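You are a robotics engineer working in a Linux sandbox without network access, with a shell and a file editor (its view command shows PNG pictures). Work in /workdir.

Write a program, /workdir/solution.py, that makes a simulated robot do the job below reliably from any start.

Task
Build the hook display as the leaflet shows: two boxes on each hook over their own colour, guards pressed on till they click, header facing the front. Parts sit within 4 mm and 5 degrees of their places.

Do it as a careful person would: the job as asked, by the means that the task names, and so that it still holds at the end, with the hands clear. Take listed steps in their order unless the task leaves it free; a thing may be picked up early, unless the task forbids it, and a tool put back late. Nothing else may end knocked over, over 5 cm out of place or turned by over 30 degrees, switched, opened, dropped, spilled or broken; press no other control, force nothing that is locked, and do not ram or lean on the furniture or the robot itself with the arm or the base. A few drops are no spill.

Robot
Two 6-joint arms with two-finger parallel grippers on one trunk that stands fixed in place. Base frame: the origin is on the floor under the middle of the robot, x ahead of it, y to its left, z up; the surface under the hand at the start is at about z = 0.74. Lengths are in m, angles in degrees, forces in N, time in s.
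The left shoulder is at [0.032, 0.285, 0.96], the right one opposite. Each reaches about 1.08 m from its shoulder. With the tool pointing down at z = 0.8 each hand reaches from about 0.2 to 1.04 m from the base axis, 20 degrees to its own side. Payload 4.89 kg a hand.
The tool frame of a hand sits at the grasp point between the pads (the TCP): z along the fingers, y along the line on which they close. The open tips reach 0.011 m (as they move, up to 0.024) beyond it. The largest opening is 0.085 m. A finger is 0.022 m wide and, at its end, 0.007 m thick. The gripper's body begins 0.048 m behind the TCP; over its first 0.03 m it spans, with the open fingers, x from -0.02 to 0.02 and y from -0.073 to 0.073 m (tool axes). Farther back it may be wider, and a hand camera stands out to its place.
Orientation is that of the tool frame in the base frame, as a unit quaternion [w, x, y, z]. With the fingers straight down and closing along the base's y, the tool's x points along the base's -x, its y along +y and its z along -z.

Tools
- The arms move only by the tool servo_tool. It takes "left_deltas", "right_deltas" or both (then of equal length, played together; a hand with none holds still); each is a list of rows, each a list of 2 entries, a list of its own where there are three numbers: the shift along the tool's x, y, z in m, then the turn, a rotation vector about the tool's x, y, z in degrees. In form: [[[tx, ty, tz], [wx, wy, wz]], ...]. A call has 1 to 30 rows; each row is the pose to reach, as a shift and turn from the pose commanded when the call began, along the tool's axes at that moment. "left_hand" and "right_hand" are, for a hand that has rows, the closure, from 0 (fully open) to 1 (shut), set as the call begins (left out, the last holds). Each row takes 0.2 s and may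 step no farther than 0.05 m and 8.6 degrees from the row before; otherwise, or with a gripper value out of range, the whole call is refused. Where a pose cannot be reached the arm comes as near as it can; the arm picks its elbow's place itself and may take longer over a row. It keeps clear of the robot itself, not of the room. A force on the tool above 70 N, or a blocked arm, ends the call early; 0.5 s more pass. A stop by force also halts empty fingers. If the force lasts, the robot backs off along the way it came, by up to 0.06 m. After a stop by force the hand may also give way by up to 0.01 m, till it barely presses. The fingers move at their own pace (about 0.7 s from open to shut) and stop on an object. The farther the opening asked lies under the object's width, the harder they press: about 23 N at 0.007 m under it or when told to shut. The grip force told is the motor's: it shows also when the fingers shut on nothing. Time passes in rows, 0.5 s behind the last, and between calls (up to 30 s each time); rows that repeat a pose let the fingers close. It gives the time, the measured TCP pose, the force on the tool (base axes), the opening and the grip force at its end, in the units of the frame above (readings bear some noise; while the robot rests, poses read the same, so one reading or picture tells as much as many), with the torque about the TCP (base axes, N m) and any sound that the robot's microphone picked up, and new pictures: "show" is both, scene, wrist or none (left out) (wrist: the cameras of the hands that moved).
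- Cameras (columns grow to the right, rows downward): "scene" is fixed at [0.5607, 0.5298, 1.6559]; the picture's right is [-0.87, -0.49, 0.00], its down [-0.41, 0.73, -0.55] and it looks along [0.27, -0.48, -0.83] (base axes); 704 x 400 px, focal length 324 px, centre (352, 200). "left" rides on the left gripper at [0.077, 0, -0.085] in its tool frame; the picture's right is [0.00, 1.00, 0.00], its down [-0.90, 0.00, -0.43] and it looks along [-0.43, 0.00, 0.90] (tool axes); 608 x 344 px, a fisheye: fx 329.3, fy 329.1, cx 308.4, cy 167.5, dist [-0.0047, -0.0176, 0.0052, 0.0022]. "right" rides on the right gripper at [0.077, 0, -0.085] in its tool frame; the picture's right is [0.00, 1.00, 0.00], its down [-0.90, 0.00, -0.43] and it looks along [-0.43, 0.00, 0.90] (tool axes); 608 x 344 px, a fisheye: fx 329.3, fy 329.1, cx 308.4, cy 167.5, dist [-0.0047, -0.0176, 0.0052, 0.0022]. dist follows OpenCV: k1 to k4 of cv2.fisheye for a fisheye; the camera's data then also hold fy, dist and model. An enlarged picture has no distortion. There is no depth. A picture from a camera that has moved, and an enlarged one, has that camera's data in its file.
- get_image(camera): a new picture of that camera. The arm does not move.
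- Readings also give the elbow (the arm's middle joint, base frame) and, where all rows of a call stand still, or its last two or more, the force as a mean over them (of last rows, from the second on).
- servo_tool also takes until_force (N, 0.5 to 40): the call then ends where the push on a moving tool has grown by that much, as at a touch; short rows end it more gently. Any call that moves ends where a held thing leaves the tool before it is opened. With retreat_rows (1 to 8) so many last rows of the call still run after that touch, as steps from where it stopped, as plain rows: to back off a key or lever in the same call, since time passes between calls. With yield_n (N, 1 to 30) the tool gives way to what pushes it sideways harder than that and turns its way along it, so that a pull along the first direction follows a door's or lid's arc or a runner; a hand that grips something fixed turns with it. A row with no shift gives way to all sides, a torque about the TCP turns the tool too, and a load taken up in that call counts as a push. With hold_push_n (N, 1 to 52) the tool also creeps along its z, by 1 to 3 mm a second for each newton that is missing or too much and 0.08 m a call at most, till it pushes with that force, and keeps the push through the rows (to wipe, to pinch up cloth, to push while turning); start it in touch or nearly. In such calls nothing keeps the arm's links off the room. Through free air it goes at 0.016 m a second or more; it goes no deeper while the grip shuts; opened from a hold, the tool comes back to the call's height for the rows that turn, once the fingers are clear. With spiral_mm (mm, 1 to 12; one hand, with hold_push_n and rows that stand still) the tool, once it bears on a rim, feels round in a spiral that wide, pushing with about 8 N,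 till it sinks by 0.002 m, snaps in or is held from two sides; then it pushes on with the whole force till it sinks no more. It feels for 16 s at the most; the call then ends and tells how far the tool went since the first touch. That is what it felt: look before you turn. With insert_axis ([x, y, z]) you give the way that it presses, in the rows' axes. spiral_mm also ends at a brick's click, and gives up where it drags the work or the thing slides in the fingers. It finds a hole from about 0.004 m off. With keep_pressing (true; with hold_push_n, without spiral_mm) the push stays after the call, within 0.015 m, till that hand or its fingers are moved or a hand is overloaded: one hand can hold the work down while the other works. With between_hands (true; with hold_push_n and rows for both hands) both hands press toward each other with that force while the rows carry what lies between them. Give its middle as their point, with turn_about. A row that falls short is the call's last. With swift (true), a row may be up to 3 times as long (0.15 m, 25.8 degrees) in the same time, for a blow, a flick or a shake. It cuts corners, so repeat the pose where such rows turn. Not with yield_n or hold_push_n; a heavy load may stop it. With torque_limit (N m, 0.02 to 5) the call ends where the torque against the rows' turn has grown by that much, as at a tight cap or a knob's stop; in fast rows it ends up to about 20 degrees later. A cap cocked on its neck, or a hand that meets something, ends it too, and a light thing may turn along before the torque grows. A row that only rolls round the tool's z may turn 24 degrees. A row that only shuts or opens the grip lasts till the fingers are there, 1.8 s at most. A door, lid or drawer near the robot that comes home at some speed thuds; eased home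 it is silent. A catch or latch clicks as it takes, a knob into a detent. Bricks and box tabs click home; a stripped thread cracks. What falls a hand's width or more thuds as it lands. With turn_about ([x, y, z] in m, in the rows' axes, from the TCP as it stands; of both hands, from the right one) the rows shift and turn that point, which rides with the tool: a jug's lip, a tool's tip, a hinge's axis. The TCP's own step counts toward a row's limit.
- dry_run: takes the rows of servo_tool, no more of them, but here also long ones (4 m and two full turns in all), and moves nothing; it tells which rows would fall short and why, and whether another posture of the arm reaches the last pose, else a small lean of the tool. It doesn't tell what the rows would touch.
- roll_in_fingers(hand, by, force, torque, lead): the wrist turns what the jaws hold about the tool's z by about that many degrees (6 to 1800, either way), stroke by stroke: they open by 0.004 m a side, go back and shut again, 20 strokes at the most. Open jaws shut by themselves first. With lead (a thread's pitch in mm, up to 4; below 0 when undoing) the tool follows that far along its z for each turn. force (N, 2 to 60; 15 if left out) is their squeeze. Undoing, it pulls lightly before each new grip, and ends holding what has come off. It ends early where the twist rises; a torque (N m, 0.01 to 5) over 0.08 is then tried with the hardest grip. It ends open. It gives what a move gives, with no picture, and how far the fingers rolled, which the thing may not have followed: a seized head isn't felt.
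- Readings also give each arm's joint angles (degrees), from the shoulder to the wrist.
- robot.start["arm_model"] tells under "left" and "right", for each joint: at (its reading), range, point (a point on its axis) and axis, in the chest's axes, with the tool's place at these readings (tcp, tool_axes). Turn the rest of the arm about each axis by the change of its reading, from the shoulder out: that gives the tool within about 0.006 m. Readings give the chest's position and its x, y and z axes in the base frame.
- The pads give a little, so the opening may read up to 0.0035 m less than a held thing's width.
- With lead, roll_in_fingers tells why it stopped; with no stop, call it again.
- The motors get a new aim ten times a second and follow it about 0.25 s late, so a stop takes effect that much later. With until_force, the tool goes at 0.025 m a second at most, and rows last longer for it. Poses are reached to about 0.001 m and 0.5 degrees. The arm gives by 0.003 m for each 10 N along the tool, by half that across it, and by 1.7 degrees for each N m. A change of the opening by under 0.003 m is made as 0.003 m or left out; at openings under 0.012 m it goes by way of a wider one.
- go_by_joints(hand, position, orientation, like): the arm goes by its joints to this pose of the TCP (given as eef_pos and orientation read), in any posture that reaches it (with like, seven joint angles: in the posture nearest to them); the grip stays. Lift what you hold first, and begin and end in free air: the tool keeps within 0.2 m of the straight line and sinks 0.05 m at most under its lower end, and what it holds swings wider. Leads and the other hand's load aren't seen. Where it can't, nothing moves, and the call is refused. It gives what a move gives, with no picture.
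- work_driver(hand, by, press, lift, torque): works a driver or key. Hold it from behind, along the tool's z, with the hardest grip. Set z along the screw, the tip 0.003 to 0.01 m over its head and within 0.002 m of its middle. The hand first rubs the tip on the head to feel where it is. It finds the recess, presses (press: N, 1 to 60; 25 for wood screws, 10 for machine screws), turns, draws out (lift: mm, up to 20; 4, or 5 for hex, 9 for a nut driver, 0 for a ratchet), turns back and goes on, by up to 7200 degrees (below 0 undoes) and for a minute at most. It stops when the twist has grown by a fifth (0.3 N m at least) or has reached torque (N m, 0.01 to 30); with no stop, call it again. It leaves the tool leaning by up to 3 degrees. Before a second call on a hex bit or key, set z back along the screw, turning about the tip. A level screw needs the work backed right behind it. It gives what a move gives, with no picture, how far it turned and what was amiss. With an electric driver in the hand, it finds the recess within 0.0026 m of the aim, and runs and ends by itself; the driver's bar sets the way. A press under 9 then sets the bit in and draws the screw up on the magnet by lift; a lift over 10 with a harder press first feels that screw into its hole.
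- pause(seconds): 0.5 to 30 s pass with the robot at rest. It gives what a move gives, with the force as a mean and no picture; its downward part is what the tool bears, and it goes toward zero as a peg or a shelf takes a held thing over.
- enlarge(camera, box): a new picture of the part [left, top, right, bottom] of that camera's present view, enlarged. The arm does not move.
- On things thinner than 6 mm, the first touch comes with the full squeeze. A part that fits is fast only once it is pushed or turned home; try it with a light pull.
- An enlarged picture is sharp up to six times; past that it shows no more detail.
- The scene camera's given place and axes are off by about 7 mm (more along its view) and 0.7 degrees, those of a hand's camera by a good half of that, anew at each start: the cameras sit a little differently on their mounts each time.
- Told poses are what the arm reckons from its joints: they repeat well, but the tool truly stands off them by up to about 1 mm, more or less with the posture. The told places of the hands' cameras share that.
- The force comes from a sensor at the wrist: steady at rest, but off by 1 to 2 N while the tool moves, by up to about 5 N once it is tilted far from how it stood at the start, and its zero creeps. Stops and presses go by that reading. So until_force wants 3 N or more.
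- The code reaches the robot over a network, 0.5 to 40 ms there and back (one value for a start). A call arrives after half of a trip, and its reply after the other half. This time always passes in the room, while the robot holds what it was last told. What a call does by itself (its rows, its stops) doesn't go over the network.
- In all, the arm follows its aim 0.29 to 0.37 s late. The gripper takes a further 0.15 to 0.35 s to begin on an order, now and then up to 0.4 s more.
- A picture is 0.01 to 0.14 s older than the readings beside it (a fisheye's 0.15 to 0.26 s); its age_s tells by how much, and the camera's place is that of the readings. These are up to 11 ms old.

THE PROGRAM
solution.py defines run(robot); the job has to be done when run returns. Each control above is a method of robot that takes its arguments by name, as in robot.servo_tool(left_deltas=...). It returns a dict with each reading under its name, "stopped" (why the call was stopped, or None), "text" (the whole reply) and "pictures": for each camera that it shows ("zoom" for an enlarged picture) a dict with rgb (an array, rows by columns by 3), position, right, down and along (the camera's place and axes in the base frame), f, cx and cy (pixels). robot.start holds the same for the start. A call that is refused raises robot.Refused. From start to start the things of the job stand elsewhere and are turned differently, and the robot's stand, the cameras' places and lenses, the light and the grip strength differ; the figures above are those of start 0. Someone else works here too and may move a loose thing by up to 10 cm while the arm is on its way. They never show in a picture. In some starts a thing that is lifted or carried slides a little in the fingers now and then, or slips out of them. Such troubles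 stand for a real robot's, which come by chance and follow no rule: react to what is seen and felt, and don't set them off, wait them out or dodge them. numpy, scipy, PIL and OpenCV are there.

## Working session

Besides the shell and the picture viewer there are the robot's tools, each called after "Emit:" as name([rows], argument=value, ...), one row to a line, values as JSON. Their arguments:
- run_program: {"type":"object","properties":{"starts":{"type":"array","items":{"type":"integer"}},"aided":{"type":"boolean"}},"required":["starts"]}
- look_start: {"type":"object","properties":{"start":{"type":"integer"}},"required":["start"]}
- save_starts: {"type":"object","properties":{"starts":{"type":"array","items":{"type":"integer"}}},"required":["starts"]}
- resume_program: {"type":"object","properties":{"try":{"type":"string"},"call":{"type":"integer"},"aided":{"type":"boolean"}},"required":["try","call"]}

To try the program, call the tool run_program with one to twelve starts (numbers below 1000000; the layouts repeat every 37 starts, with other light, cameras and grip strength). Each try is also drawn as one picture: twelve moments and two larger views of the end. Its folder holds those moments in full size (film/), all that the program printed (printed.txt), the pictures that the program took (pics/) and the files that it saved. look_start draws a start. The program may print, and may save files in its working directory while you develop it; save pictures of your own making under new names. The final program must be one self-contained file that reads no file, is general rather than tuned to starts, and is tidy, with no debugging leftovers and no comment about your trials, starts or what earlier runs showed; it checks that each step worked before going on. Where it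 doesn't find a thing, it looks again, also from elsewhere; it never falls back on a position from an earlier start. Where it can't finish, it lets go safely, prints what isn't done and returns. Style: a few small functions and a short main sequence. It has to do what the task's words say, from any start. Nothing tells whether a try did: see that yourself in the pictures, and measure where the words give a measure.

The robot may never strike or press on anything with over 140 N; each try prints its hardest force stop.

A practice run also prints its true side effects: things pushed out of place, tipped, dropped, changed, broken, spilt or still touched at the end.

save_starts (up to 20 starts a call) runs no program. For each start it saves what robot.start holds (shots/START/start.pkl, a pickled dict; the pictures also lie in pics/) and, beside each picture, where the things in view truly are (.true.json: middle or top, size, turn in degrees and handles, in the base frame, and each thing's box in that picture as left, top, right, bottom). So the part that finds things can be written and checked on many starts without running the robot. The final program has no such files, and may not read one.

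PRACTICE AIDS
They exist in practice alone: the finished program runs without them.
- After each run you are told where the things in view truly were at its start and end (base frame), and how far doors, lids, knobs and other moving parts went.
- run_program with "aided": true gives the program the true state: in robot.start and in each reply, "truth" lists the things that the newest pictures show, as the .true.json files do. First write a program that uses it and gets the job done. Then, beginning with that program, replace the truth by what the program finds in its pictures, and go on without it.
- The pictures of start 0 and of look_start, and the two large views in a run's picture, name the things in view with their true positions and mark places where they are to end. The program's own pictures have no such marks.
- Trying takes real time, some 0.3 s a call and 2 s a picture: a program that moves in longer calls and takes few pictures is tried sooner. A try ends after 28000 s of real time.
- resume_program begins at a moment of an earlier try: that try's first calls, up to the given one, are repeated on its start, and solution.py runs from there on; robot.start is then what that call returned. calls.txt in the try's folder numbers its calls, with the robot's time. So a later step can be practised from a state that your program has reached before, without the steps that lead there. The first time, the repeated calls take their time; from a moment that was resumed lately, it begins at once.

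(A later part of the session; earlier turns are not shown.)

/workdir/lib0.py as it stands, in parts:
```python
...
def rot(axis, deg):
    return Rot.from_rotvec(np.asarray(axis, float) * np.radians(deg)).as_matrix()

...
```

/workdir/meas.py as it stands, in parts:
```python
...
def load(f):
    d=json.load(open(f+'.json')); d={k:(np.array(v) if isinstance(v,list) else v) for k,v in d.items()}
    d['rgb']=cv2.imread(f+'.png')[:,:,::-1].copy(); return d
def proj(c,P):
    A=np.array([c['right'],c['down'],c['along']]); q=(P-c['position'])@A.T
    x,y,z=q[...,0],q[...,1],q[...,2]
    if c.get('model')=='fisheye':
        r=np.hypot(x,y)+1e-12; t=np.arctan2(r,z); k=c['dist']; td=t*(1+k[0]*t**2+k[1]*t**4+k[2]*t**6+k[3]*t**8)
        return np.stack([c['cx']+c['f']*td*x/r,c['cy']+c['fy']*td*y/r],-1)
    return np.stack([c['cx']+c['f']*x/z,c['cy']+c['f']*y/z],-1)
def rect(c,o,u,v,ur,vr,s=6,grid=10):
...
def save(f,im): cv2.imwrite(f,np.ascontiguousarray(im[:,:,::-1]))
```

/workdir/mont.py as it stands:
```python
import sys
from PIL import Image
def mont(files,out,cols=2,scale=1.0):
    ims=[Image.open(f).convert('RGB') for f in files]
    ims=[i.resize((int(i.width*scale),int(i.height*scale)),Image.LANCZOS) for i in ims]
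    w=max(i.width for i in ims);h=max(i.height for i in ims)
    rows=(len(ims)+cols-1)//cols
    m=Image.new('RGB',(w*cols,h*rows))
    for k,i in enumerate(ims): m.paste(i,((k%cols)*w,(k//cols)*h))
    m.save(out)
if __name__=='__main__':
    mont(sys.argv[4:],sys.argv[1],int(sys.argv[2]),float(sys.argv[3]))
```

Emit:
run_program(starts=[1,4,8,9,11,14,15,16,17,19], aided=true)

```text
start 1: the program ran to its end; ended at 85 s after 32 calls; force stops 0; side effects: none; picture: runs/013_start1/film.png
truly, at the start (base frame, m): peg panel middle [1.012, -0.428, 0.835], turned -103.0 degrees; header sign middle [1.042, 0.027, 0.768], turned -66.0 degrees; display hook middle [0.878, -0.357, 0.779], turned -90.0 degrees; lens wipes box middle [0.726, 0.152, 0.787], turned -90.0 degrees; lens wipes box middle [0.797, 0.193, 0.787], turned -78.0 degrees; display hook middle [0.878, -0.407, 0.779], turned -90.0 degrees; shoe wipes box middle [0.875, 0.315, 0.787], turned -94.0 degrees; shoe wipes box middle [0.904, 0.082, 0.787], turned -118.0 degrees; display hook middle [0.878, -0.457, 0.779], turned -90.0 degrees; stain wipes box middle [0.74, 0.079, 0.787], turned -101.0 degrees; stain wipes box middle [0.945, 0.191, 0.787], turned -119.0 degrees; tip guard middle [0.685, -0.274, 0.75], turned -61.0 degrees; tip guard middle [0.731, -0.288, 0.75], turned 106.0 degrees; tip guard middle [0.784, -0.332, 0.75], turned -80.0 degrees; hook rest middle [0.906, -0.407, 0.768], turned -90.0 degrees; display foot middle [0.845, -0.1, 0.763], turned -90.0 degrees
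truly, at the end (base frame, m): peg panel middle [1.012, -0.428, 0.835], turned -103.0 degrees; header sign middle [1.042, 0.027, 0.768], turned -66.0 degrees; display hook middle [0.878, -0.357, 0.779], turned -90.0 degrees; lens wipes box middle [0.726, 0.152, 0.787], turned -90.0 degrees; lens wipes box middle [0.797, 0.193, 0.787], turned -78.0 degrees; display hook middle [0.878, -0.407, 0.779], turned -90.0 degrees; shoe wipes box middle [0.875, 0.315, 0.787], turned -94.0 degrees; shoe wipes box middle [0.904, 0.082, 0.787], turned -118.0 degrees; display hook middle [0.878, -0.457, 0.779], turned -90.0 degrees; stain wipes box middle [0.74, 0.079, 0.787], turned -101.0 degrees; stain wipes box middle [0.945, 0.191, 0.787], turned -119.0 degrees; tip guard middle [0.685, -0.274, 0.75], turned -61.0 degrees; tip guard middle [0.731, -0.288, 0.75], turned 106.0 degrees; tip guard middle [0.784, -0.332, 0.75], turned -80.0 degrees
12 [(608, 608, 3), (608, 608, 3)]

start 4: the program ran to its end; ended at 84 s after 32 calls; force stops 0; side effects: none; picture: runs/013_start4/film.png
truly, at the start (base frame, m): peg panel middle [1.052, -0.441, 0.835], turned -93.0 degrees; header sign middle [1.059, 0.107, 0.768], turned -101.0 degrees; display hook middle [0.923, -0.28, 0.779], turned -89.0 degrees; lens wipes box middle [0.839, 0.209, 0.787], turned 11.0 degrees; lens wipes box middle [0.943, 0.293, 0.787], turned -64.0 degrees; display hook middle [0.923, -0.33, 0.779], turned -89.0 degrees; shoe wipes box middle [0.833, 0.292, 0.787], turned -91.0 degrees; shoe wipes box middle [0.96, 0.12, 0.787], turned -104.0 degrees; display hook middle [0.924, -0.38, 0.779], turned -89.0 degrees; stain wipes box middle [0.814, 0.081, 0.787], turned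 -88.0 degrees; stain wipes box middle [0.931, 0.198, 0.787], turned -100.0 degrees; tip guard middle [0.751, -0.219, 0.75], turned -87.0 degrees; tip guard middle [0.819, -0.34, 0.75], turned -110.0 degrees; tip guard middle [0.742, -0.413, 0.75], turned 69.0 degrees; display foot middle [0.895, -0.1, 0.763], turned -90.0 degrees; hook rest middle [0.951, -0.329, 0.768], turned -89.0 degrees
truly, at the end (base frame, m): peg panel middle [1.052, -0.441, 0.835], turned -93.0 degrees; header sign middle [1.059, 0.107, 0.768], turned -101.0 degrees; display hook middle [0.923, -0.28, 0.779], turned -89.0 degrees; lens wipes box middle [0.839, 0.209, 0.787], turned 11.0 degrees; lens wipes box middle [0.943, 0.293, 0.787], turned -64.0 degrees; display hook middle [0.923, -0.33, 0.779], turned -89.0 degrees; shoe wipes box middle [0.833, 0.292, 0.787], turned -91.0 degrees; shoe wipes box middle [0.96, 0.12, 0.787], turned -104.0 degrees; display hook middle [0.924, -0.38, 0.779], turned -89.0 degrees; stain wipes box middle [0.814, 0.081, 0.787], turned -88.0 degrees; stain wipes box middle [0.931, 0.198, 0.787], turned -100.0 degrees; tip guard middle [0.751, -0.219, 0.75], turned -87.0 degrees; tip guard middle [0.819, -0.34, 0.75], turned -110.0 degrees; tip guard middle [0.742, -0.413, 0.75], turned 69.0 degrees
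12 [(608, 608, 3), (608, 608, 3)]

start 8: the program ran to its end; ended at 74 s after 28 calls; force stops 0; side effects: none; picture: runs/013_start8/film.png
truly, at the start (base frame, m): peg panel middle [0.982, -0.465, 0.835], turned -77.0 degrees; header sign middle [0.874, 0.255, 0.768], turned -85.0 degrees; display hook middle [0.82, -0.339, 0.779], turned -101.0 degrees; lens wipes box middle [0.643, 0.059, 0.787], turned -65.0 degrees; lens wipes box middle [0.819, 0.213, 0.787], turned -113.0 degrees; display hook middle [0.811, -0.388, 0.779], turned -101.0 degrees; shoe wipes box middle [0.73, 0.254, 0.787], turned -101.0 degrees; shoe wipes box middle [0.874, 0.077, 0.787], turned 38.0 degrees; display hook middle [0.802, -0.437, 0.779], turned -101.0 degrees; stain wipes box middle [0.71, 0.037, 0.787], turned -117.0 degrees; stain wipes box middle [0.808, 0.092, 0.787], turned 71.0 degrees; tip guard middle [0.654, -0.366, 0.75], turned -105.0 degrees; tip guard middle [0.719, -0.395, 0.75], turned -101.0 degrees; tip guard middle [0.683, -0.514, 0.75], turned -125.0 degrees; hook rest middle [0.839, -0.393, 0.768], turned -101.0 degrees; display foot middle [0.795, -0.15, 0.763], turned -90.0 degrees
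truly, at the end (base frame, m): peg panel middle [0.982, -0.465, 0.835], turned -77.0 degrees; header sign middle [0.874, 0.255, 0.768], turned -85.0 degrees; display hook middle [0.82, -0.339, 0.779], turned -101.0 degrees; lens wipes box middle [0.643, 0.059, 0.787], turned -65.0 degrees; lens wipes box middle [0.819, 0.213, 0.787], turned -113.0 degrees; display hook middle [0.811, -0.388, 0.779], turned -101.0 degrees; shoe wipes box middle [0.73, 0.254, 0.787], turned -101.0 degrees; shoe wipes box middle [0.874, 0.077, 0.787], turned 38.0 degrees; display hook middle [0.802, -0.437, 0.779], turned -101.0 degrees; stain wipes box middle [0.71, 0.037, 0.787], turned -117.0 degrees; stain wipes box middle [0.808, 0.092, 0.787], turned 71.0 degrees; tip guard middle [0.654, -0.366, 0.75], turned -105.0 degrees; tip guard middle [0.719, -0.395, 0.75], turned -101.0 degrees; tip guard middle [0.683, -0.514, 0.75], turned -125.0 degrees; night pad pack middle [0.547, 0.764, 0.85], turned -1.0 degrees
no route
11 [(608, 608, 3), (608, 608, 3)]

start 9: the program ran to its end; ended at 88 s after 32 calls; force stops 0; side effects: none; picture: runs/013_start9/film.png
truly, at the start (base frame, m): peg panel middle [1.061, -0.301, 0.835], turned -108.0 degrees; header sign middle [1.018, 0.123, 0.768], turned -133.0 degrees; display hook middle [0.906, -0.308, 0.779], turned -106.0 degrees; lens wipes box middle [0.701, 0.185, 0.787], turned -114.0 degrees; lens wipes box middle [0.804, 0.246, 0.787], turned -52.0 degrees; display hook middle [0.892, -0.356, 0.779], turned -106.0 degrees; shoe wipes box middle [0.685, 0.31, 0.787], turned -88.0 degrees; shoe wipes box middle [0.887, 0.124, 0.787], turned -146.0 degrees; display hook middle [0.879, -0.405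, 0.779], turned -106.0 degrees; stain wipes box middle [0.722, 0.078, 0.787], turned -98.0 degrees; stain wipes box middle [0.886, 0.211, 0.787], turned -126.0 degrees; tip guard middle [0.853, -0.21, 0.75], turned -84.0 degrees; tip guard middle [0.744, -0.227, 0.75], turned -116.0 degrees; tip guard middle [0.815, -0.333, 0.75], turned 177.0 degrees
truly, at the end (base frame, m): peg panel middle [1.061, -0.301, 0.835], turned -108.0 degrees; header sign middle [1.018, 0.123, 0.768], turned -133.0 degrees; display hook middle [0.906, -0.308, 0.779], turned -106.0 degrees; lens wipes box middle [0.701, 0.185, 0.787], turned -114.0 degrees; lens wipes box middle [0.804, 0.246, 0.787], turned -52.0 degrees; display hook middle [0.892, -0.356, 0.779], turned -106.0 degrees; shoe wipes box middle [0.685, 0.31, 0.787], turned -88.0 degrees; shoe wipes box middle [0.887, 0.124, 0.787], turned -146.0 degrees; display hook middle [0.879, -0.405, 0.779], turned -106.0 degrees; stain wipes box middle [0.722, 0.078, 0.787], turned -98.0 degrees; stain wipes box middle [0.886, 0.211, 0.787], turned -126.0 degrees; tip guard middle [0.853, -0.21, 0.75], turned -84.0 degrees; tip guard middle [0.744, -0.227, 0.75], turned -116.0 degrees; tip guard middle [0.815, -0.333, 0.75], turned 177.0 degrees
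12 [(608, 608, 3), (608, 608, 3)]

start 11: the program ran to its end; ended at 84 s after 32 calls; force stops 0; side effects: none; picture: runs/013_start11/film.png
truly, at the start (base frame, m): peg panel middle [0.95, -0.194, 0.835], turned -85.0 degrees; header sign middle [0.962, 0.297, 0.768], turned 145.0 degrees; display hook middle [0.8, -0.244, 0.779], turned -100.0 degrees; lens wipes box middle [0.746, 0.282, 0.787], turned -119.0 degrees; lens wipes box middle [0.765, 0.413, 0.787], turned -86.0 degrees; display hook middle [0.791, -0.294, 0.779], turned -100.0 degrees; shoe wipes box middle [0.671, 0.375, 0.787], turned -107.0 degrees; shoe wipes box middle [0.816, 0.178, 0.787], turned -75.0 degrees; display hook middle [0.783, -0.343, 0.779], turned -100.0 degrees; stain wipes box middle [0.666, 0.197, 0.787], turned -75.0 degrees; stain wipes box middle [0.821, 0.263, 0.787], turned -97.0 degrees; tip guard middle [0.646, -0.088, 0.75], turned -147.0 degrees; tip guard middle [0.727, -0.188, 0.75], turned -85.0 degrees; tip guard middle [0.655, -0.319, 0.75], turned 162.0 degrees; display foot middle [0.795, 0.0, 0.763], turned -90.0 degrees; hook rest middle [0.819, -0.298, 0.768], turned -100.0 degrees
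truly, at the end (base frame, m): peg panel middle [0.95, -0.194, 0.835], turned -85.0 degrees; header sign middle [0.962, 0.297, 0.768], turned 145.0 degrees; display hook middle [0.8, -0.244, 0.779], turned -100.0 degrees; lens wipes box middle [0.746, 0.282, 0.787], turned -119.0 degrees; lens wipes box middle [0.765, 0.413, 0.787], turned -86.0 degrees; display hook middle [0.791, -0.294, 0.779], turned -100.0 degrees; shoe wipes box middle [0.671, 0.375, 0.787], turned -107.0 degrees; shoe wipes box middle [0.816, 0.178, 0.787], turned -75.0 degrees; display hook middle [0.783, -0.343, 0.779], turned -100.0 degrees; stain wipes box middle [0.666, 0.197, 0.787], turned -75.0 degrees; stain wipes box middle [0.821, 0.263, 0.787], turned -97.0 degrees; tip guard middle [0.646, -0.088, 0.75], turned -147.0 degrees; tip guard middle [0.727, -0.188, 0.75], turned -85.0 degrees; tip guard middle [0.655, -0.319, 0.75], turned 162.0 degrees
12 [(608, 608, 3), (608, 608, 3)]

start 14: the program ran to its end; ended at 85 s after 32 calls; force stops 0; side effects: none; picture: runs/013_start14/film.png
truly, at the start (base frame, m): peg panel middle [1.031, -0.394, 0.835], turned -60.0 degrees; header sign middle [0.937, 0.242, 0.768], turned 101.0 degrees; display hook middle [0.828, -0.33, 0.779], turned -78.0 degrees; lens wipes box middle [0.704, 0.201, 0.787], turned -106.0 degrees; lens wipes box middle [0.81, 0.272, 0.787], turned -98.0 degrees; display hook middle [0.838, -0.379, 0.779], turned -78.0 degrees; shoe wipes box middle [0.809, 0.176, 0.787], turned -108.0 degrees; shoe wipes box middle [0.926, 0.1, 0.787], turned 3.0 degrees; display hook middle [0.848, -0.427, 0.779], turned -78.0 degrees; stain wipes box middle [0.72, 0.114, 0.787], turned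 -83.0 degrees; stain wipes box middle [0.863, 0.131, 0.787], turned -109.0 degrees; tip guard middle [0.766, -0.275, 0.75], turned -62.0 degrees; tip guard middle [0.697, -0.332, 0.75], turned -108.0 degrees; tip guard middle [0.698, -0.39, 0.75], turned -84.0 degrees; hook rest middle [0.865, -0.373, 0.768], turned -78.0 degrees; display foot middle [0.845, -0.1, 0.763], turned -90.0 degrees
truly, at the end (base frame, m): peg panel middle [1.031, -0.394, 0.835], turned -60.0 degrees; header sign middle [0.937, 0.242, 0.768], turned 101.0 degrees; display hook middle [0.828, -0.33, 0.779], turned -78.0 degrees; lens wipes box middle [0.704, 0.201, 0.787], turned -106.0 degrees; lens wipes box middle [0.81, 0.272, 0.787], turned -98.0 degrees; display hook middle [0.838, -0.379, 0.779], turned -78.0 degrees; shoe wipes box middle [0.809, 0.176, 0.787], turned -108.0 degrees; shoe wipes box middle [0.926, 0.1, 0.787], turned 3.0 degrees; display hook middle [0.848, -0.427, 0.779], turned -78.0 degrees; stain wipes box middle [0.72, 0.114, 0.787], turned -83.0 degrees; stain wipes box middle [0.863, 0.131, 0.787], turned -109.0 degrees; tip guard middle [0.766, -0.275, 0.75], turned -62.0 degrees; tip guard middle [0.697, -0.332, 0.75], turned -108.0 degrees; tip guard middle [0.698, -0.39, 0.75], turned -84.0 degrees
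12 [(608, 608, 3), (608, 608, 3)]

start 15: the program ran to its end; ended at 86 s after 32 calls; force stops 0; side effects: none; picture: runs/013_start15/film.png
truly, at the start (base frame, m): peg panel middle [0.982, -0.343, 0.835], turned -80.0 degrees; header sign middle [0.908, 0.113, 0.768], turned 179.0 degrees; display hook middle [0.816, -0.295, 0.779], turned -102.0 degrees; lens wipes box middle [0.653, 0.232, 0.787], turned -51.0 degrees; lens wipes box middle [0.952, 0.238, 0.787], turned -74.0 degrees; display hook middle [0.806, -0.344, 0.779], turned -102.0 degrees; shoe wipes box middle [0.683, 0.336, 0.787], turned 41.0 degrees; shoe wipes box middle [0.968, 0.048, 0.787], turned 104.0 degrees; display hook middle [0.795, -0.393, 0.779], turned -102.0 degrees; stain wipes box middle [0.655, 0.094, 0.787], turned -96.0 degrees; stain wipes box middle [0.758, 0.282, 0.787], turned -53.0 degrees; tip guard middle [0.631, -0.165, 0.75], turned -106.0 degrees; tip guard middle [0.821, -0.241, 0.75], turned -94.0 degrees; tip guard middle [0.624, -0.343, 0.75], turned -90.0 degrees; hook rest middle [0.833, -0.35, 0.768], turned -102.0 degrees; display foot middle [0.795, -0.05, 0.763], turned -90.0 degrees
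truly, at the end (base frame, m): peg panel middle [0.982, -0.343, 0.835], turned -80.0 degrees; header sign middle [0.908, 0.113, 0.768], turned 179.0 degrees; display hook middle [0.816, -0.295, 0.779], turned -102.0 degrees; lens wipes box middle [0.653, 0.232, 0.787], turned -51.0 degrees; lens wipes box middle [0.952, 0.238, 0.787], turned -74.0 degrees; display hook middle [0.806, -0.344, 0.779], turned -102.0 degrees; shoe wipes box middle [0.683, 0.336, 0.787], turned 41.0 degrees; shoe wipes box middle [0.968, 0.048, 0.787], turned 104.0 degrees; display hook middle [0.795, -0.393, 0.779], turned -102.0 degrees; stain wipes box middle [0.655, 0.094, 0.787], turned -96.0 degrees; stain wipes box middle [0.758, 0.282, 0.787], turned -53.0 degrees; tip guard middle [0.631, -0.165, 0.75], turned -106.0 degrees; tip guard middle [0.821, -0.241, 0.75], turned -94.0 degrees; tip guard middle [0.624, -0.343, 0.75], turned -90.0 degrees
12 [(608, 608, 3), (608, 608, 3)]

start 16: the program ran to its end; ended at 87 s after 32 calls; force stops 0; side effects: none; picture: runs/013_start16/film.png
truly, at the start (base frame, m): peg panel middle [1.066, -0.376, 0.835], turned -76.0 degrees; header sign middle [0.958, -0.204, 0.768], turned -96.0 degrees; display hook middle [0.831, -0.332, 0.779], turned -88.0 degrees; lens wipes box middle [0.83, 0.158, 0.787], turned -75.0 degrees; lens wipes box middle [0.945, 0.284, 0.787], turned 155.0 degrees; display hook middle [0.832, -0.382, 0.779], turned -88.0 degrees; shoe wipes box middle [0.778, 0.217, 0.787], turned -111.0 degrees; shoe wipes box middle [0.994, 0.075, 0.787], turned -74.0 degrees; display hook middle [0.834, -0.432, 0.779], turned -88.0 degrees; stain wipes box middle [0.784, 0.085, 0.787],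 turned 47.0 degrees; stain wipes box middle [0.921, 0.215, 0.787], turned -73.0 degrees; tip guard middle [0.704, -0.212, 0.75], turned -93.0 degrees; tip guard middle [0.717, -0.274, 0.75], turned -102.0 degrees; tip guard middle [0.708, -0.386, 0.75], turned -103.0 degrees; night pad pack middle [0.466, 0.814, 0.85], turned -1.0 degrees; night pad pack middle [0.597, 0.814, 0.85], turned -1.0 degrees
truly, at the end (base frame, m): peg panel middle [1.066, -0.376, 0.835], turned -76.0 degrees; header sign middle [0.958, -0.204, 0.768], turned -96.0 degrees; display hook middle [0.831, -0.332, 0.779], turned -88.0 degrees; lens wipes box middle [0.83, 0.158, 0.787], turned -75.0 degrees; lens wipes box middle [0.945, 0.284, 0.787], turned 155.0 degrees; display hook middle [0.832, -0.382, 0.779], turned -88.0 degrees; shoe wipes box middle [0.778, 0.217, 0.787], turned -111.0 degrees; shoe wipes box middle [0.994, 0.075, 0.787], turned -74.0 degrees; display hook middle [0.834, -0.432, 0.779], turned -88.0 degrees; stain wipes box middle [0.784, 0.085, 0.787], turned 47.0 degrees; stain wipes box middle [0.921, 0.215, 0.787], turned -73.0 degrees; tip guard middle [0.704, -0.212, 0.75], turned -93.0 degrees; tip guard middle [0.717, -0.274, 0.75], turned -102.0 degrees; tip guard middle [0.708, -0.386, 0.75], turned -103.0 degrees; night pad pack middle [0.65, 0.812, 1.117], turned 1.0 degrees
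12 [(608, 608, 3), (608, 608, 3)]

start 17: the program ran to its end; ended at 86 s after 32 calls; force stops 0; side effects: none; picture: runs/013_start17/film.png
truly, at the start (base frame, m): peg panel middle [1.022, -0.307, 0.835], turned -94.0 degrees; header sign middle [0.982, 0.309, 0.768], turned 103.0 degrees; display hook middle [0.894, -0.174, 0.779], turned -104.0 degrees; lens wipes box middle [0.791, 0.279, 0.787], turned 75.0 degrees; lens wipes box middle [0.828, 0.416, 0.787], turned -76.0 degrees; display hook middle [0.882, -0.223, 0.779], turned -104.0 degrees; shoe wipes box middle [0.718, 0.283, 0.787], turned -123.0 degrees; shoe wipes box middle [0.975, 0.162, 0.787], turned 28.0 degrees; display hook middle [0.87, -0.271, 0.779], turned -104.0 degrees; stain wipes box middle [0.88, 0.194, 0.787], turned -76.0 degrees; stain wipes box middle [0.905, 0.284, 0.787], turned -81.0 degrees; tip guard middle [0.783, -0.262, 0.75], turned -53.0 degrees; tip guard middle [0.775, -0.183, 0.75], turned -118.0 degrees; tip guard middle [0.698, -0.347, 0.75], turned -121.0 degrees; hook rest middle [0.909, -0.229, 0.768], turned -104.0 degrees
truly, at the end (base frame, m): peg panel middle [1.022, -0.307, 0.835], turned -94.0 degrees; header sign middle [0.982, 0.309, 0.768], turned 103.0 degrees; display hook middle [0.894, -0.174, 0.779], turned -104.0 degrees; lens wipes box middle [0.791, 0.279, 0.787], turned 75.0 degrees; lens wipes box middle [0.828, 0.416, 0.787], turned -76.0 degrees; display hook middle [0.882, -0.223, 0.779], turned -104.0 degrees; shoe wipes box middle [0.718, 0.283, 0.787], turned -123.0 degrees; shoe wipes box middle [0.975, 0.162, 0.787], turned 28.0 degrees; display hook middle [0.87, -0.271, 0.779], turned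 -104.0 degrees; stain wipes box middle [0.88, 0.194, 0.787], turned -76.0 degrees; stain wipes box middle [0.905, 0.284, 0.787], turned -81.0 degrees; tip guard middle [0.783, -0.262, 0.75], turned -53.0 degrees; tip guard middle [0.775, -0.183, 0.75], turned -118.0 degrees; tip guard middle [0.698, -0.347, 0.75], turned -121.0 degrees
12 [(608, 608, 3), (608, 608, 3)]

start 19: the program ran to its end; ended at 86 s after 32 calls; force stops 0; side effects: none; picture: runs/013_start19/film.png
truly, at the start (base frame, m): peg panel middle [0.984, -0.348, 0.835], turned -70.0 degrees; header sign middle [0.974, -0.034, 0.768], turned 73.0 degrees; display hook middle [0.787, -0.285, 0.779], turned -102.0 degrees; lens wipes box middle [0.659, 0.186, 0.787], turned -64.0 degrees; lens wipes box middle [0.907, 0.183, 0.787], turned -144.0 degrees; display hook middle [0.777, -0.334, 0.779], turned -102.0 degrees; shoe wipes box middle [0.743, 0.201, 0.787], turned -61.0 degrees; shoe wipes box middle [0.821, 0.117, 0.787], turned 72.0 degrees; display hook middle [0.766, -0.383, 0.779], turned -102.0 degrees; stain wipes box middle [0.63, 0.009, 0.787], turned -100.0 degrees; stain wipes box middle [0.727, 0.113, 0.787], turned -1.0 degrees; tip guard middle [0.682, -0.301, 0.75], turned -113.0 degrees; tip guard middle [0.625, -0.27, 0.75], turned -73.0 degrees; tip guard middle [0.675, -0.456, 0.75], turned -165.0 degrees; hook rest middle [0.804, -0.34, 0.768], turned -102.0 degrees; panel holder middle [0.984, -0.348, 0.753], turned -70.0 degrees
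truly, at the end (base frame, m): peg panel middle [0.984, -0.348, 0.835], turned -70.0 degrees; header sign middle [0.974, -0.034, 0.768], turned 73.0 degrees; display hook middle [0.787, -0.285, 0.779], turned -102.0 degrees; lens wipes box middle [0.659, 0.186, 0.787], turned -64.0 degrees; lens wipes box middle [0.907, 0.183, 0.787], turned -144.0 degrees; display hook middle [0.777, -0.334, 0.779], turned -102.0 degrees; shoe wipes box middle [0.743, 0.201, 0.787], turned -61.0 degrees; shoe wipes box middle [0.821, 0.117, 0.787], turned 72.0 degrees; display hook middle [0.766, -0.383, 0.779], turned -102.0 degrees; stain wipes box middle [0.63, 0.009, 0.787], turned -100.0 degrees; stain wipes box middle [0.727, 0.113, 0.787], turned -1.0 degrees; tip guard middle [0.682, -0.301, 0.75], turned -113.0 degrees; tip guard middle [0.625, -0.27, 0.75], turned -73.0 degrees; tip guard middle [0.675, -0.456, 0.75], turned -165.0 degrees
12 [(608, 608, 3), (608, 608, 3)]
```

```bash
cd /workdir; ls runs/013_start1; python3 mont.py v/m.png 4 0.62 runs/013_start1/pics/*zoom.png; cat runs/013_start1/pics/*zoom.json | tr '}' '\n' | cut -c1-200 | sed 's/.*"f"/f/' | head -12; python3 -c "
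import json
for t in json.load(open('shots/19/pics/000_right.true.json'))['things']+json.load(open('shots/19/pics/000_scene.true.json'))['things']+json.load(open('shots/19/pics/000_left.true.json'))['things']:
    if 'holder' in t['name']: print(t)"; grep -l -i leaflet shots/*/pics/*.true.json | head -3
```

```text
calls.txt
film
film.png
pics
printed.txt
solution.py
views.pkl
f: 294.6, "cx": 312.7, "cy": 357.4, "age_s": 0.195
f: 294.6, "cx": 312.7, "cy": 357.4, "age_s": 0.194
f: 294.6, "cx": 312.7, "cy": 357.4, "age_s": 0.21
f: 294.6, "cx": 312.7, "cy": 357.4, "age_s": 0.231
f: 294.6, "cx": 312.7, "cy": 357.4, "age_s": 0.231
f: 294.6, "cx": 312.7, "cy": 357.4, "age_s": 0.244
f: 385.8, "cx": 312.9, "cy": 367.2, "age_s": 0.247
f: 385.8, "cx": 312.9, "cy": 367.2, "age_s": 0.226
f: 385.8, "cx": 312.9, "cy": 367.2, "age_s": 0.
f: 385.8, "cx": 312.9, "cy": 367.2, "age_s": 0.212
f: 385.8, "cx": 312.9, "cy": 367.2, "age_s": 0.192
f: 385.8, "cx": 312.9, "cy": 367.2, "age_s": 0.18
{'name': 'panel holder', 'centre': [0.984, -0.348, 0.753], 'size': [0.25, 0.06, 0.026], 'yaw': -70.0, 'tilt': 0, 'foot_top_z': [0.74, 0.766], 'box': [267, 259, 438, 332]}
{'name': 'panel holder', 'centre': [0.984, -0.348, 0.753], 'size': [0.25, 0.06, 0.026], 'yaw': -70.0, 'tilt': 0, 'foot_top_z': [0.74, 0.766], 'box': [445, 203, 543, 268]}
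{'name': 'panel holder', 'centre': [0.984, -0.348, 0.753], 'size': [0.25, 0.06, 0.026], 'yaw': -70.0, 'tilt': 0, 'foot_top_z': [0.74, 0.766], 'box': [47, 265, 130, 321]}
```

View /workdir/v/m.png

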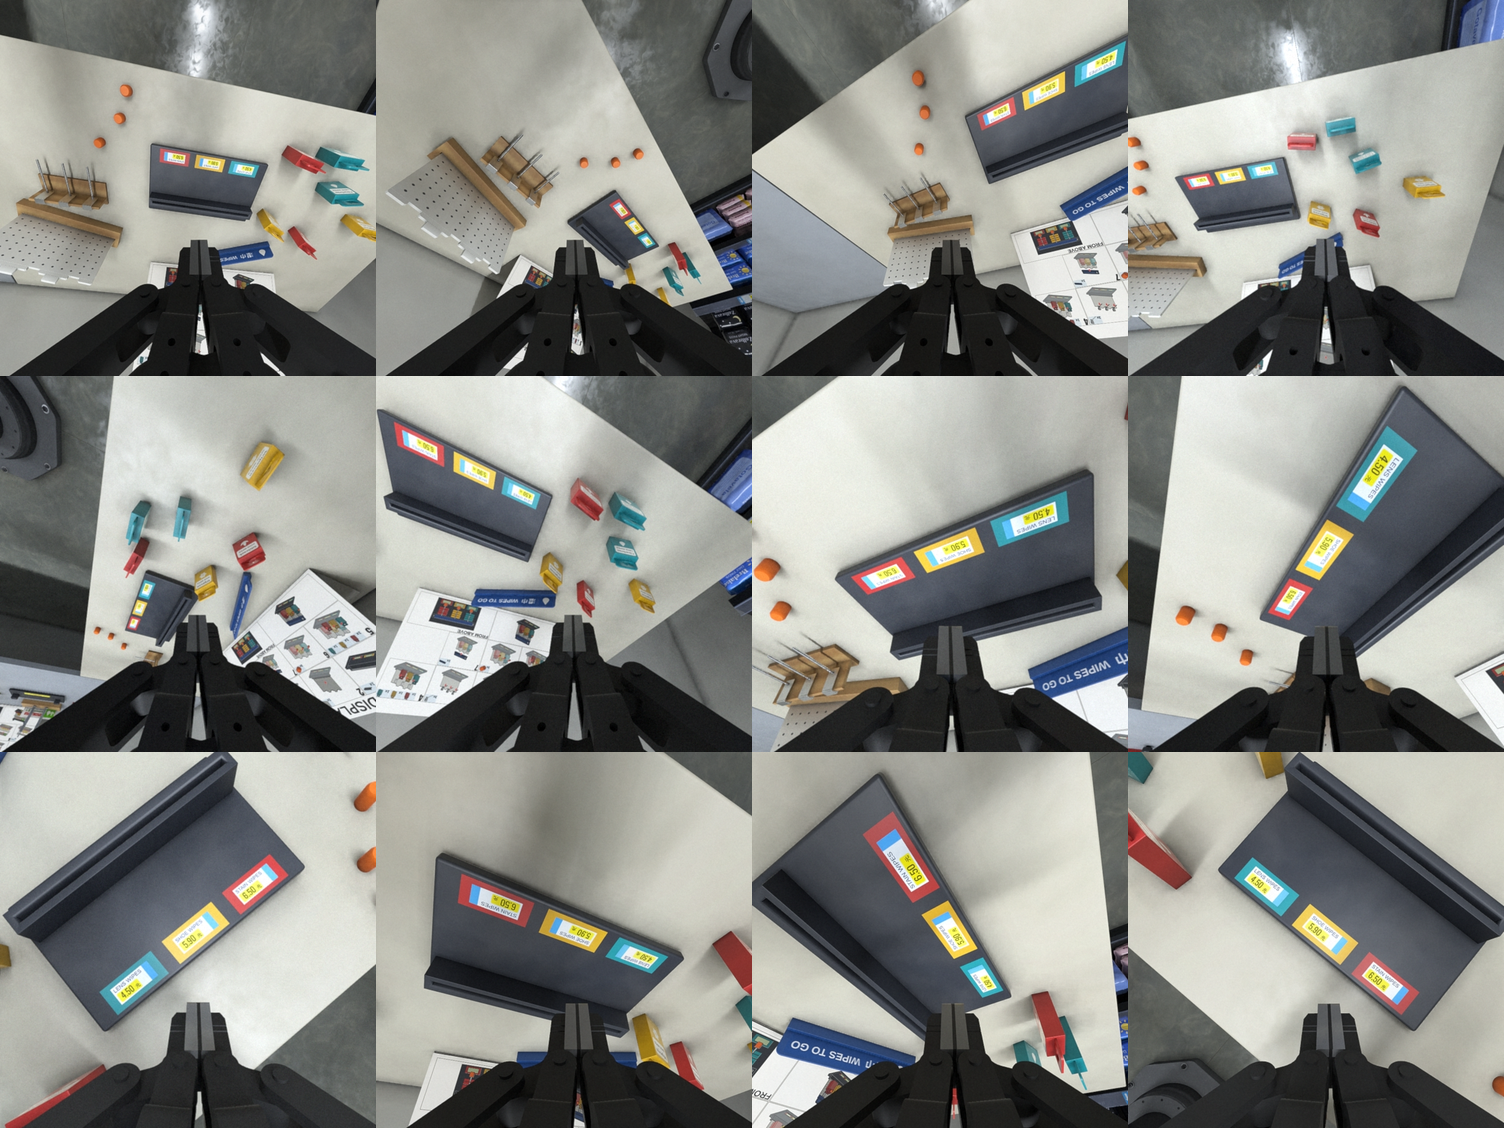

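```bash
cd /workdir && python3 - <<'E'
from meas import *
import glob
c=load('runs/004_start5/pics/'+sorted(glob.glob('runs/004_start5/pics/*zoom.png'))[7].split('/')[-1][:-4])
o=np.array([0.691,0.261,0.74]); A=rot(Z,3)
a=rect(c,o+A@[-0.011,0,0],-A[:,1],Z,(-35,35),(-5,100),s=7,grid=10)
b=rect(c,o+A@[-0.001,0,0],-A[:,1],Z,(-35,35),(-5,100),s=7,grid=10)
c=load('runs/012_start5/pics/171_zoom'); o=np.array([0.836,-0.049,0.921]); A=rot(Z,-1)
d=rect(c,o+A@[-0.002,0,0],-A[:,1],Z,(-120,120),(-10,65),s=4.08,grid=10)
save('v/m.png',np.vstack([np.hstack([a,b])[:,:978],d[:,:978]]))
E
python3 mont.py v/m2.png 3 0.8 runs/005_start5/pics/*zoom.png runs/006_start5/pics/*zoom.png runs/007_start5/pics/*zoom.png; ls runs/00[567]_start5/pics/*zoom.png
```

```text
runs/005_start5/pics/036_zoom.png
runs/006_start5/pics/134_zoom.png
runs/007_start5/pics/166_zoom.png
runs/007_start5/pics/179_zoom.png
```

View /workdir/v/m.png

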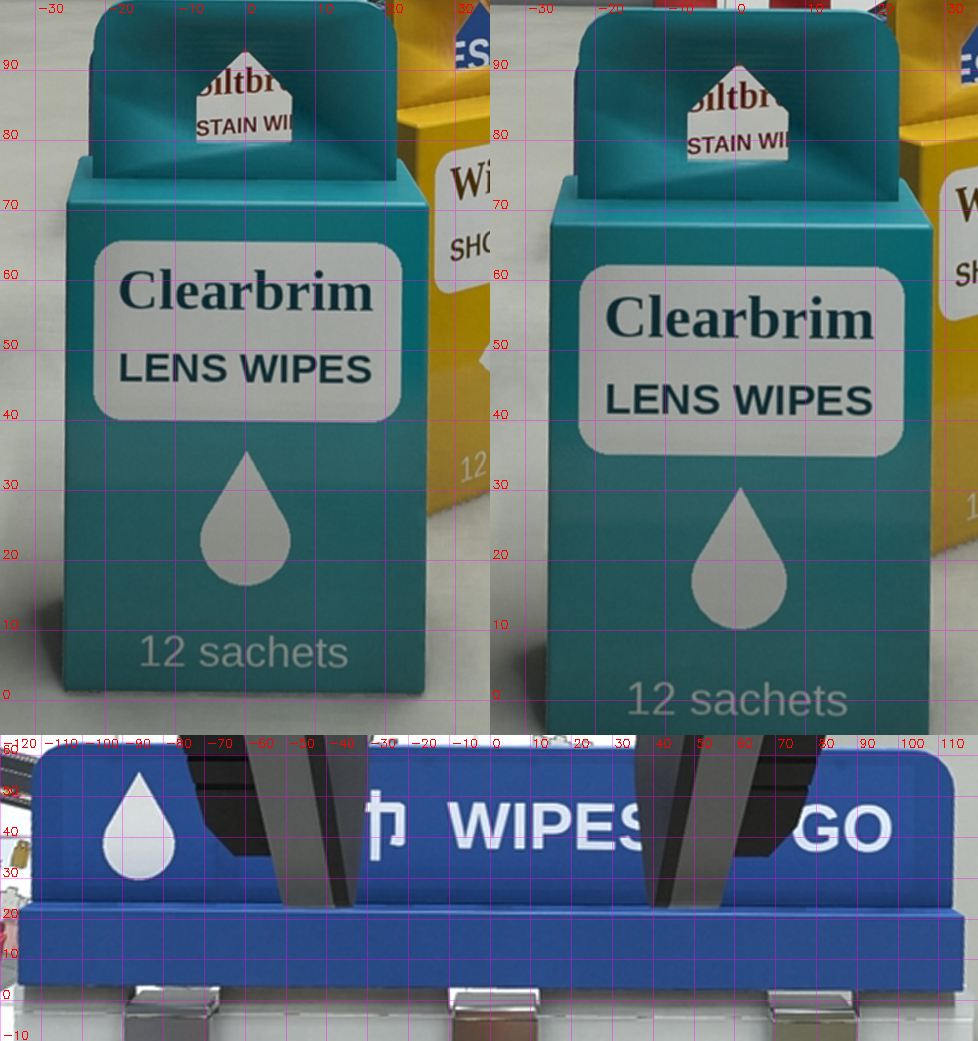

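```bash
cd /workdir && cat > /tmp/c.py <<'E'
import pickle, glob, numpy as np, cv2, sys
sys.path.insert(0,'/workdir')
from meas import proj
import matplotlib; matplotlib.use('Agg'); import matplotlib.pyplot as plt
fig,ax=plt.subplots(2,5,figsize=(20,9))
for a,d in zip(ax.ravel(),sorted(glob.glob('runs/013_*'))):
    V=pickle.load(open(d+'/views.pkl','rb')); px=[]; tb=[]
    for c in V[:6]:
        im=cv2.GaussianBlur(c['rgb'],(0,0),0.7)
        q=proj(c,np.array([[0.66,-.5,.74],[1.05,-.5,.74],[1.05,.38,.74],[.66,.38,.74]])); m=np.zeros((608,608),'u1'); cv2.fillPoly(m,[q.astype('i4')],1); m[390:]=0
        p=im[m>0]; t=np.median(p,0); tb.append(t.astype(int).tolist()); p=p[::3]
        px.append(p)
    print(d,tb[0],tb[1],tb[3],tb[4])
    p=np.concatenate(px); h=cv2.cvtColor((p[None]/255).astype('f'),cv2.COLOR_RGB2HSV)[0]
    k=h[:,1]>0.12
    a.scatter((h[k,0]+40)%360-40,h[k,1],c=p[k]/255,s=2); a.set_xlim(-30,250); a.set_xticks(range(-20,250,20)); a.grid(); a.set_title(d)
plt.tight_layout(); plt.savefig('v/m.png',dpi=80)
E
python3 /tmp/c.py
```

```text
Traceback (most recent call last):
  File "/tmp/c.py", line 4, in <module>
    import matplotlib; matplotlib.use('Agg'); import matplotlib.pyplot as plt
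    ^^^^^^^^^^^^^^^^^
ModuleNotFoundError: No module named 'matplotlib'
```

```bash
cd /workdir && cat > /tmp/c.py <<'E'
import pickle, glob, numpy as np, cv2, sys
sys.path.insert(0,'/workdir')
from meas import proj
ims=[]
for d in sorted(glob.glob('runs/013_*')):
    V=pickle.load(open(d+'/views.pkl','rb')); px=[]; tb=[]
    for c in V[:6]:
        im=cv2.GaussianBlur(c['rgb'],(0,0),0.7)
        q=proj(c,np.array([[0.66,-.5,.74],[1.05,-.5,.74],[1.05,.38,.74],[.66,.38,.74]])); m=np.zeros((608,608),'u1'); cv2.fillPoly(m,[q.astype('i4')],1); m[390:]=0
        p=im[m>0]; t=np.median(p,0); tb.append(t.astype(int).tolist()); px.append(p)
    print(d,tb[0],tb[1],tb[3],tb[4])
    p=np.concatenate(px); h=cv2.cvtColor((p[None]/255).astype('f'),cv2.COLOR_RGB2HSV)[0]
    o=np.full((200,780,3),255,'u1'); hh=(h[:,0]+20)%360-20
    x=np.where(hh<70,(hh+20)*6,540+(hh-160)*3); k=(x>=0)&(x<779)&((hh<70)|(hh>160))
    o[(199-h[k,1]*199).astype(int),x[k].astype(int)]=p[k]
    for a in list(range(-20,70,10))+list(range(160,240,20)):
        xx=(a+20)*6 if a<70 else 540+(a-160)*3; cv2.line(o,(xx,0),(xx,199),(180,180,180)); cv2.putText(o,str(a),(xx+1,12),0,.4,(0,0,0))
    for s in (.2,.4,.6,.8,0): cv2.line(o,(0,int(199-s*199)),(780,int(199-s*199)),(180,180,180) if s else (0,0,0))
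    ims.append(o)
cv2.imwrite('v/m.png',np.vstack([np.hstack(ims[i:i+2]) for i in range(0,10,2)])[:,:,::-1])
E
python3 /tmp/c.py
```

```text
runs/013_start1 [182, 180, 170] [186, 186, 175] [194, 196, 188] [195, 197, 189]
runs/013_start11 [164, 160, 143] [166, 163, 146] [172, 166, 150] [192, 189, 171]
runs/013_start14 [182, 182, 174] [211, 212, 204] [204, 210, 208] [187, 193, 192]
runs/013_start15 [165, 157, 138] [178, 168, 148] [196, 186, 163] [194, 185, 162]
runs/013_start16 [169, 171, 154] [155, 157, 143] [153, 154, 136] [152, 153, 135]
runs/013_start17 [179, 166, 146] [167, 156, 137] [200, 192, 178] [198, 191, 178]
runs/013_start19 [159, 172, 171] [175, 192, 191] [178, 178, 175] [179, 180, 177]
runs/013_start4 [154, 161, 153] [173, 181, 173] [158, 159, 147] [177, 179, 166]
runs/013_start8 [166, 156, 141] [175, 166, 150] [134, 134, 121] [136, 136, 124]
runs/013_start9 [144, 149, 136] [142, 147, 135] [169, 165, 151] [183, 180, 166]
```

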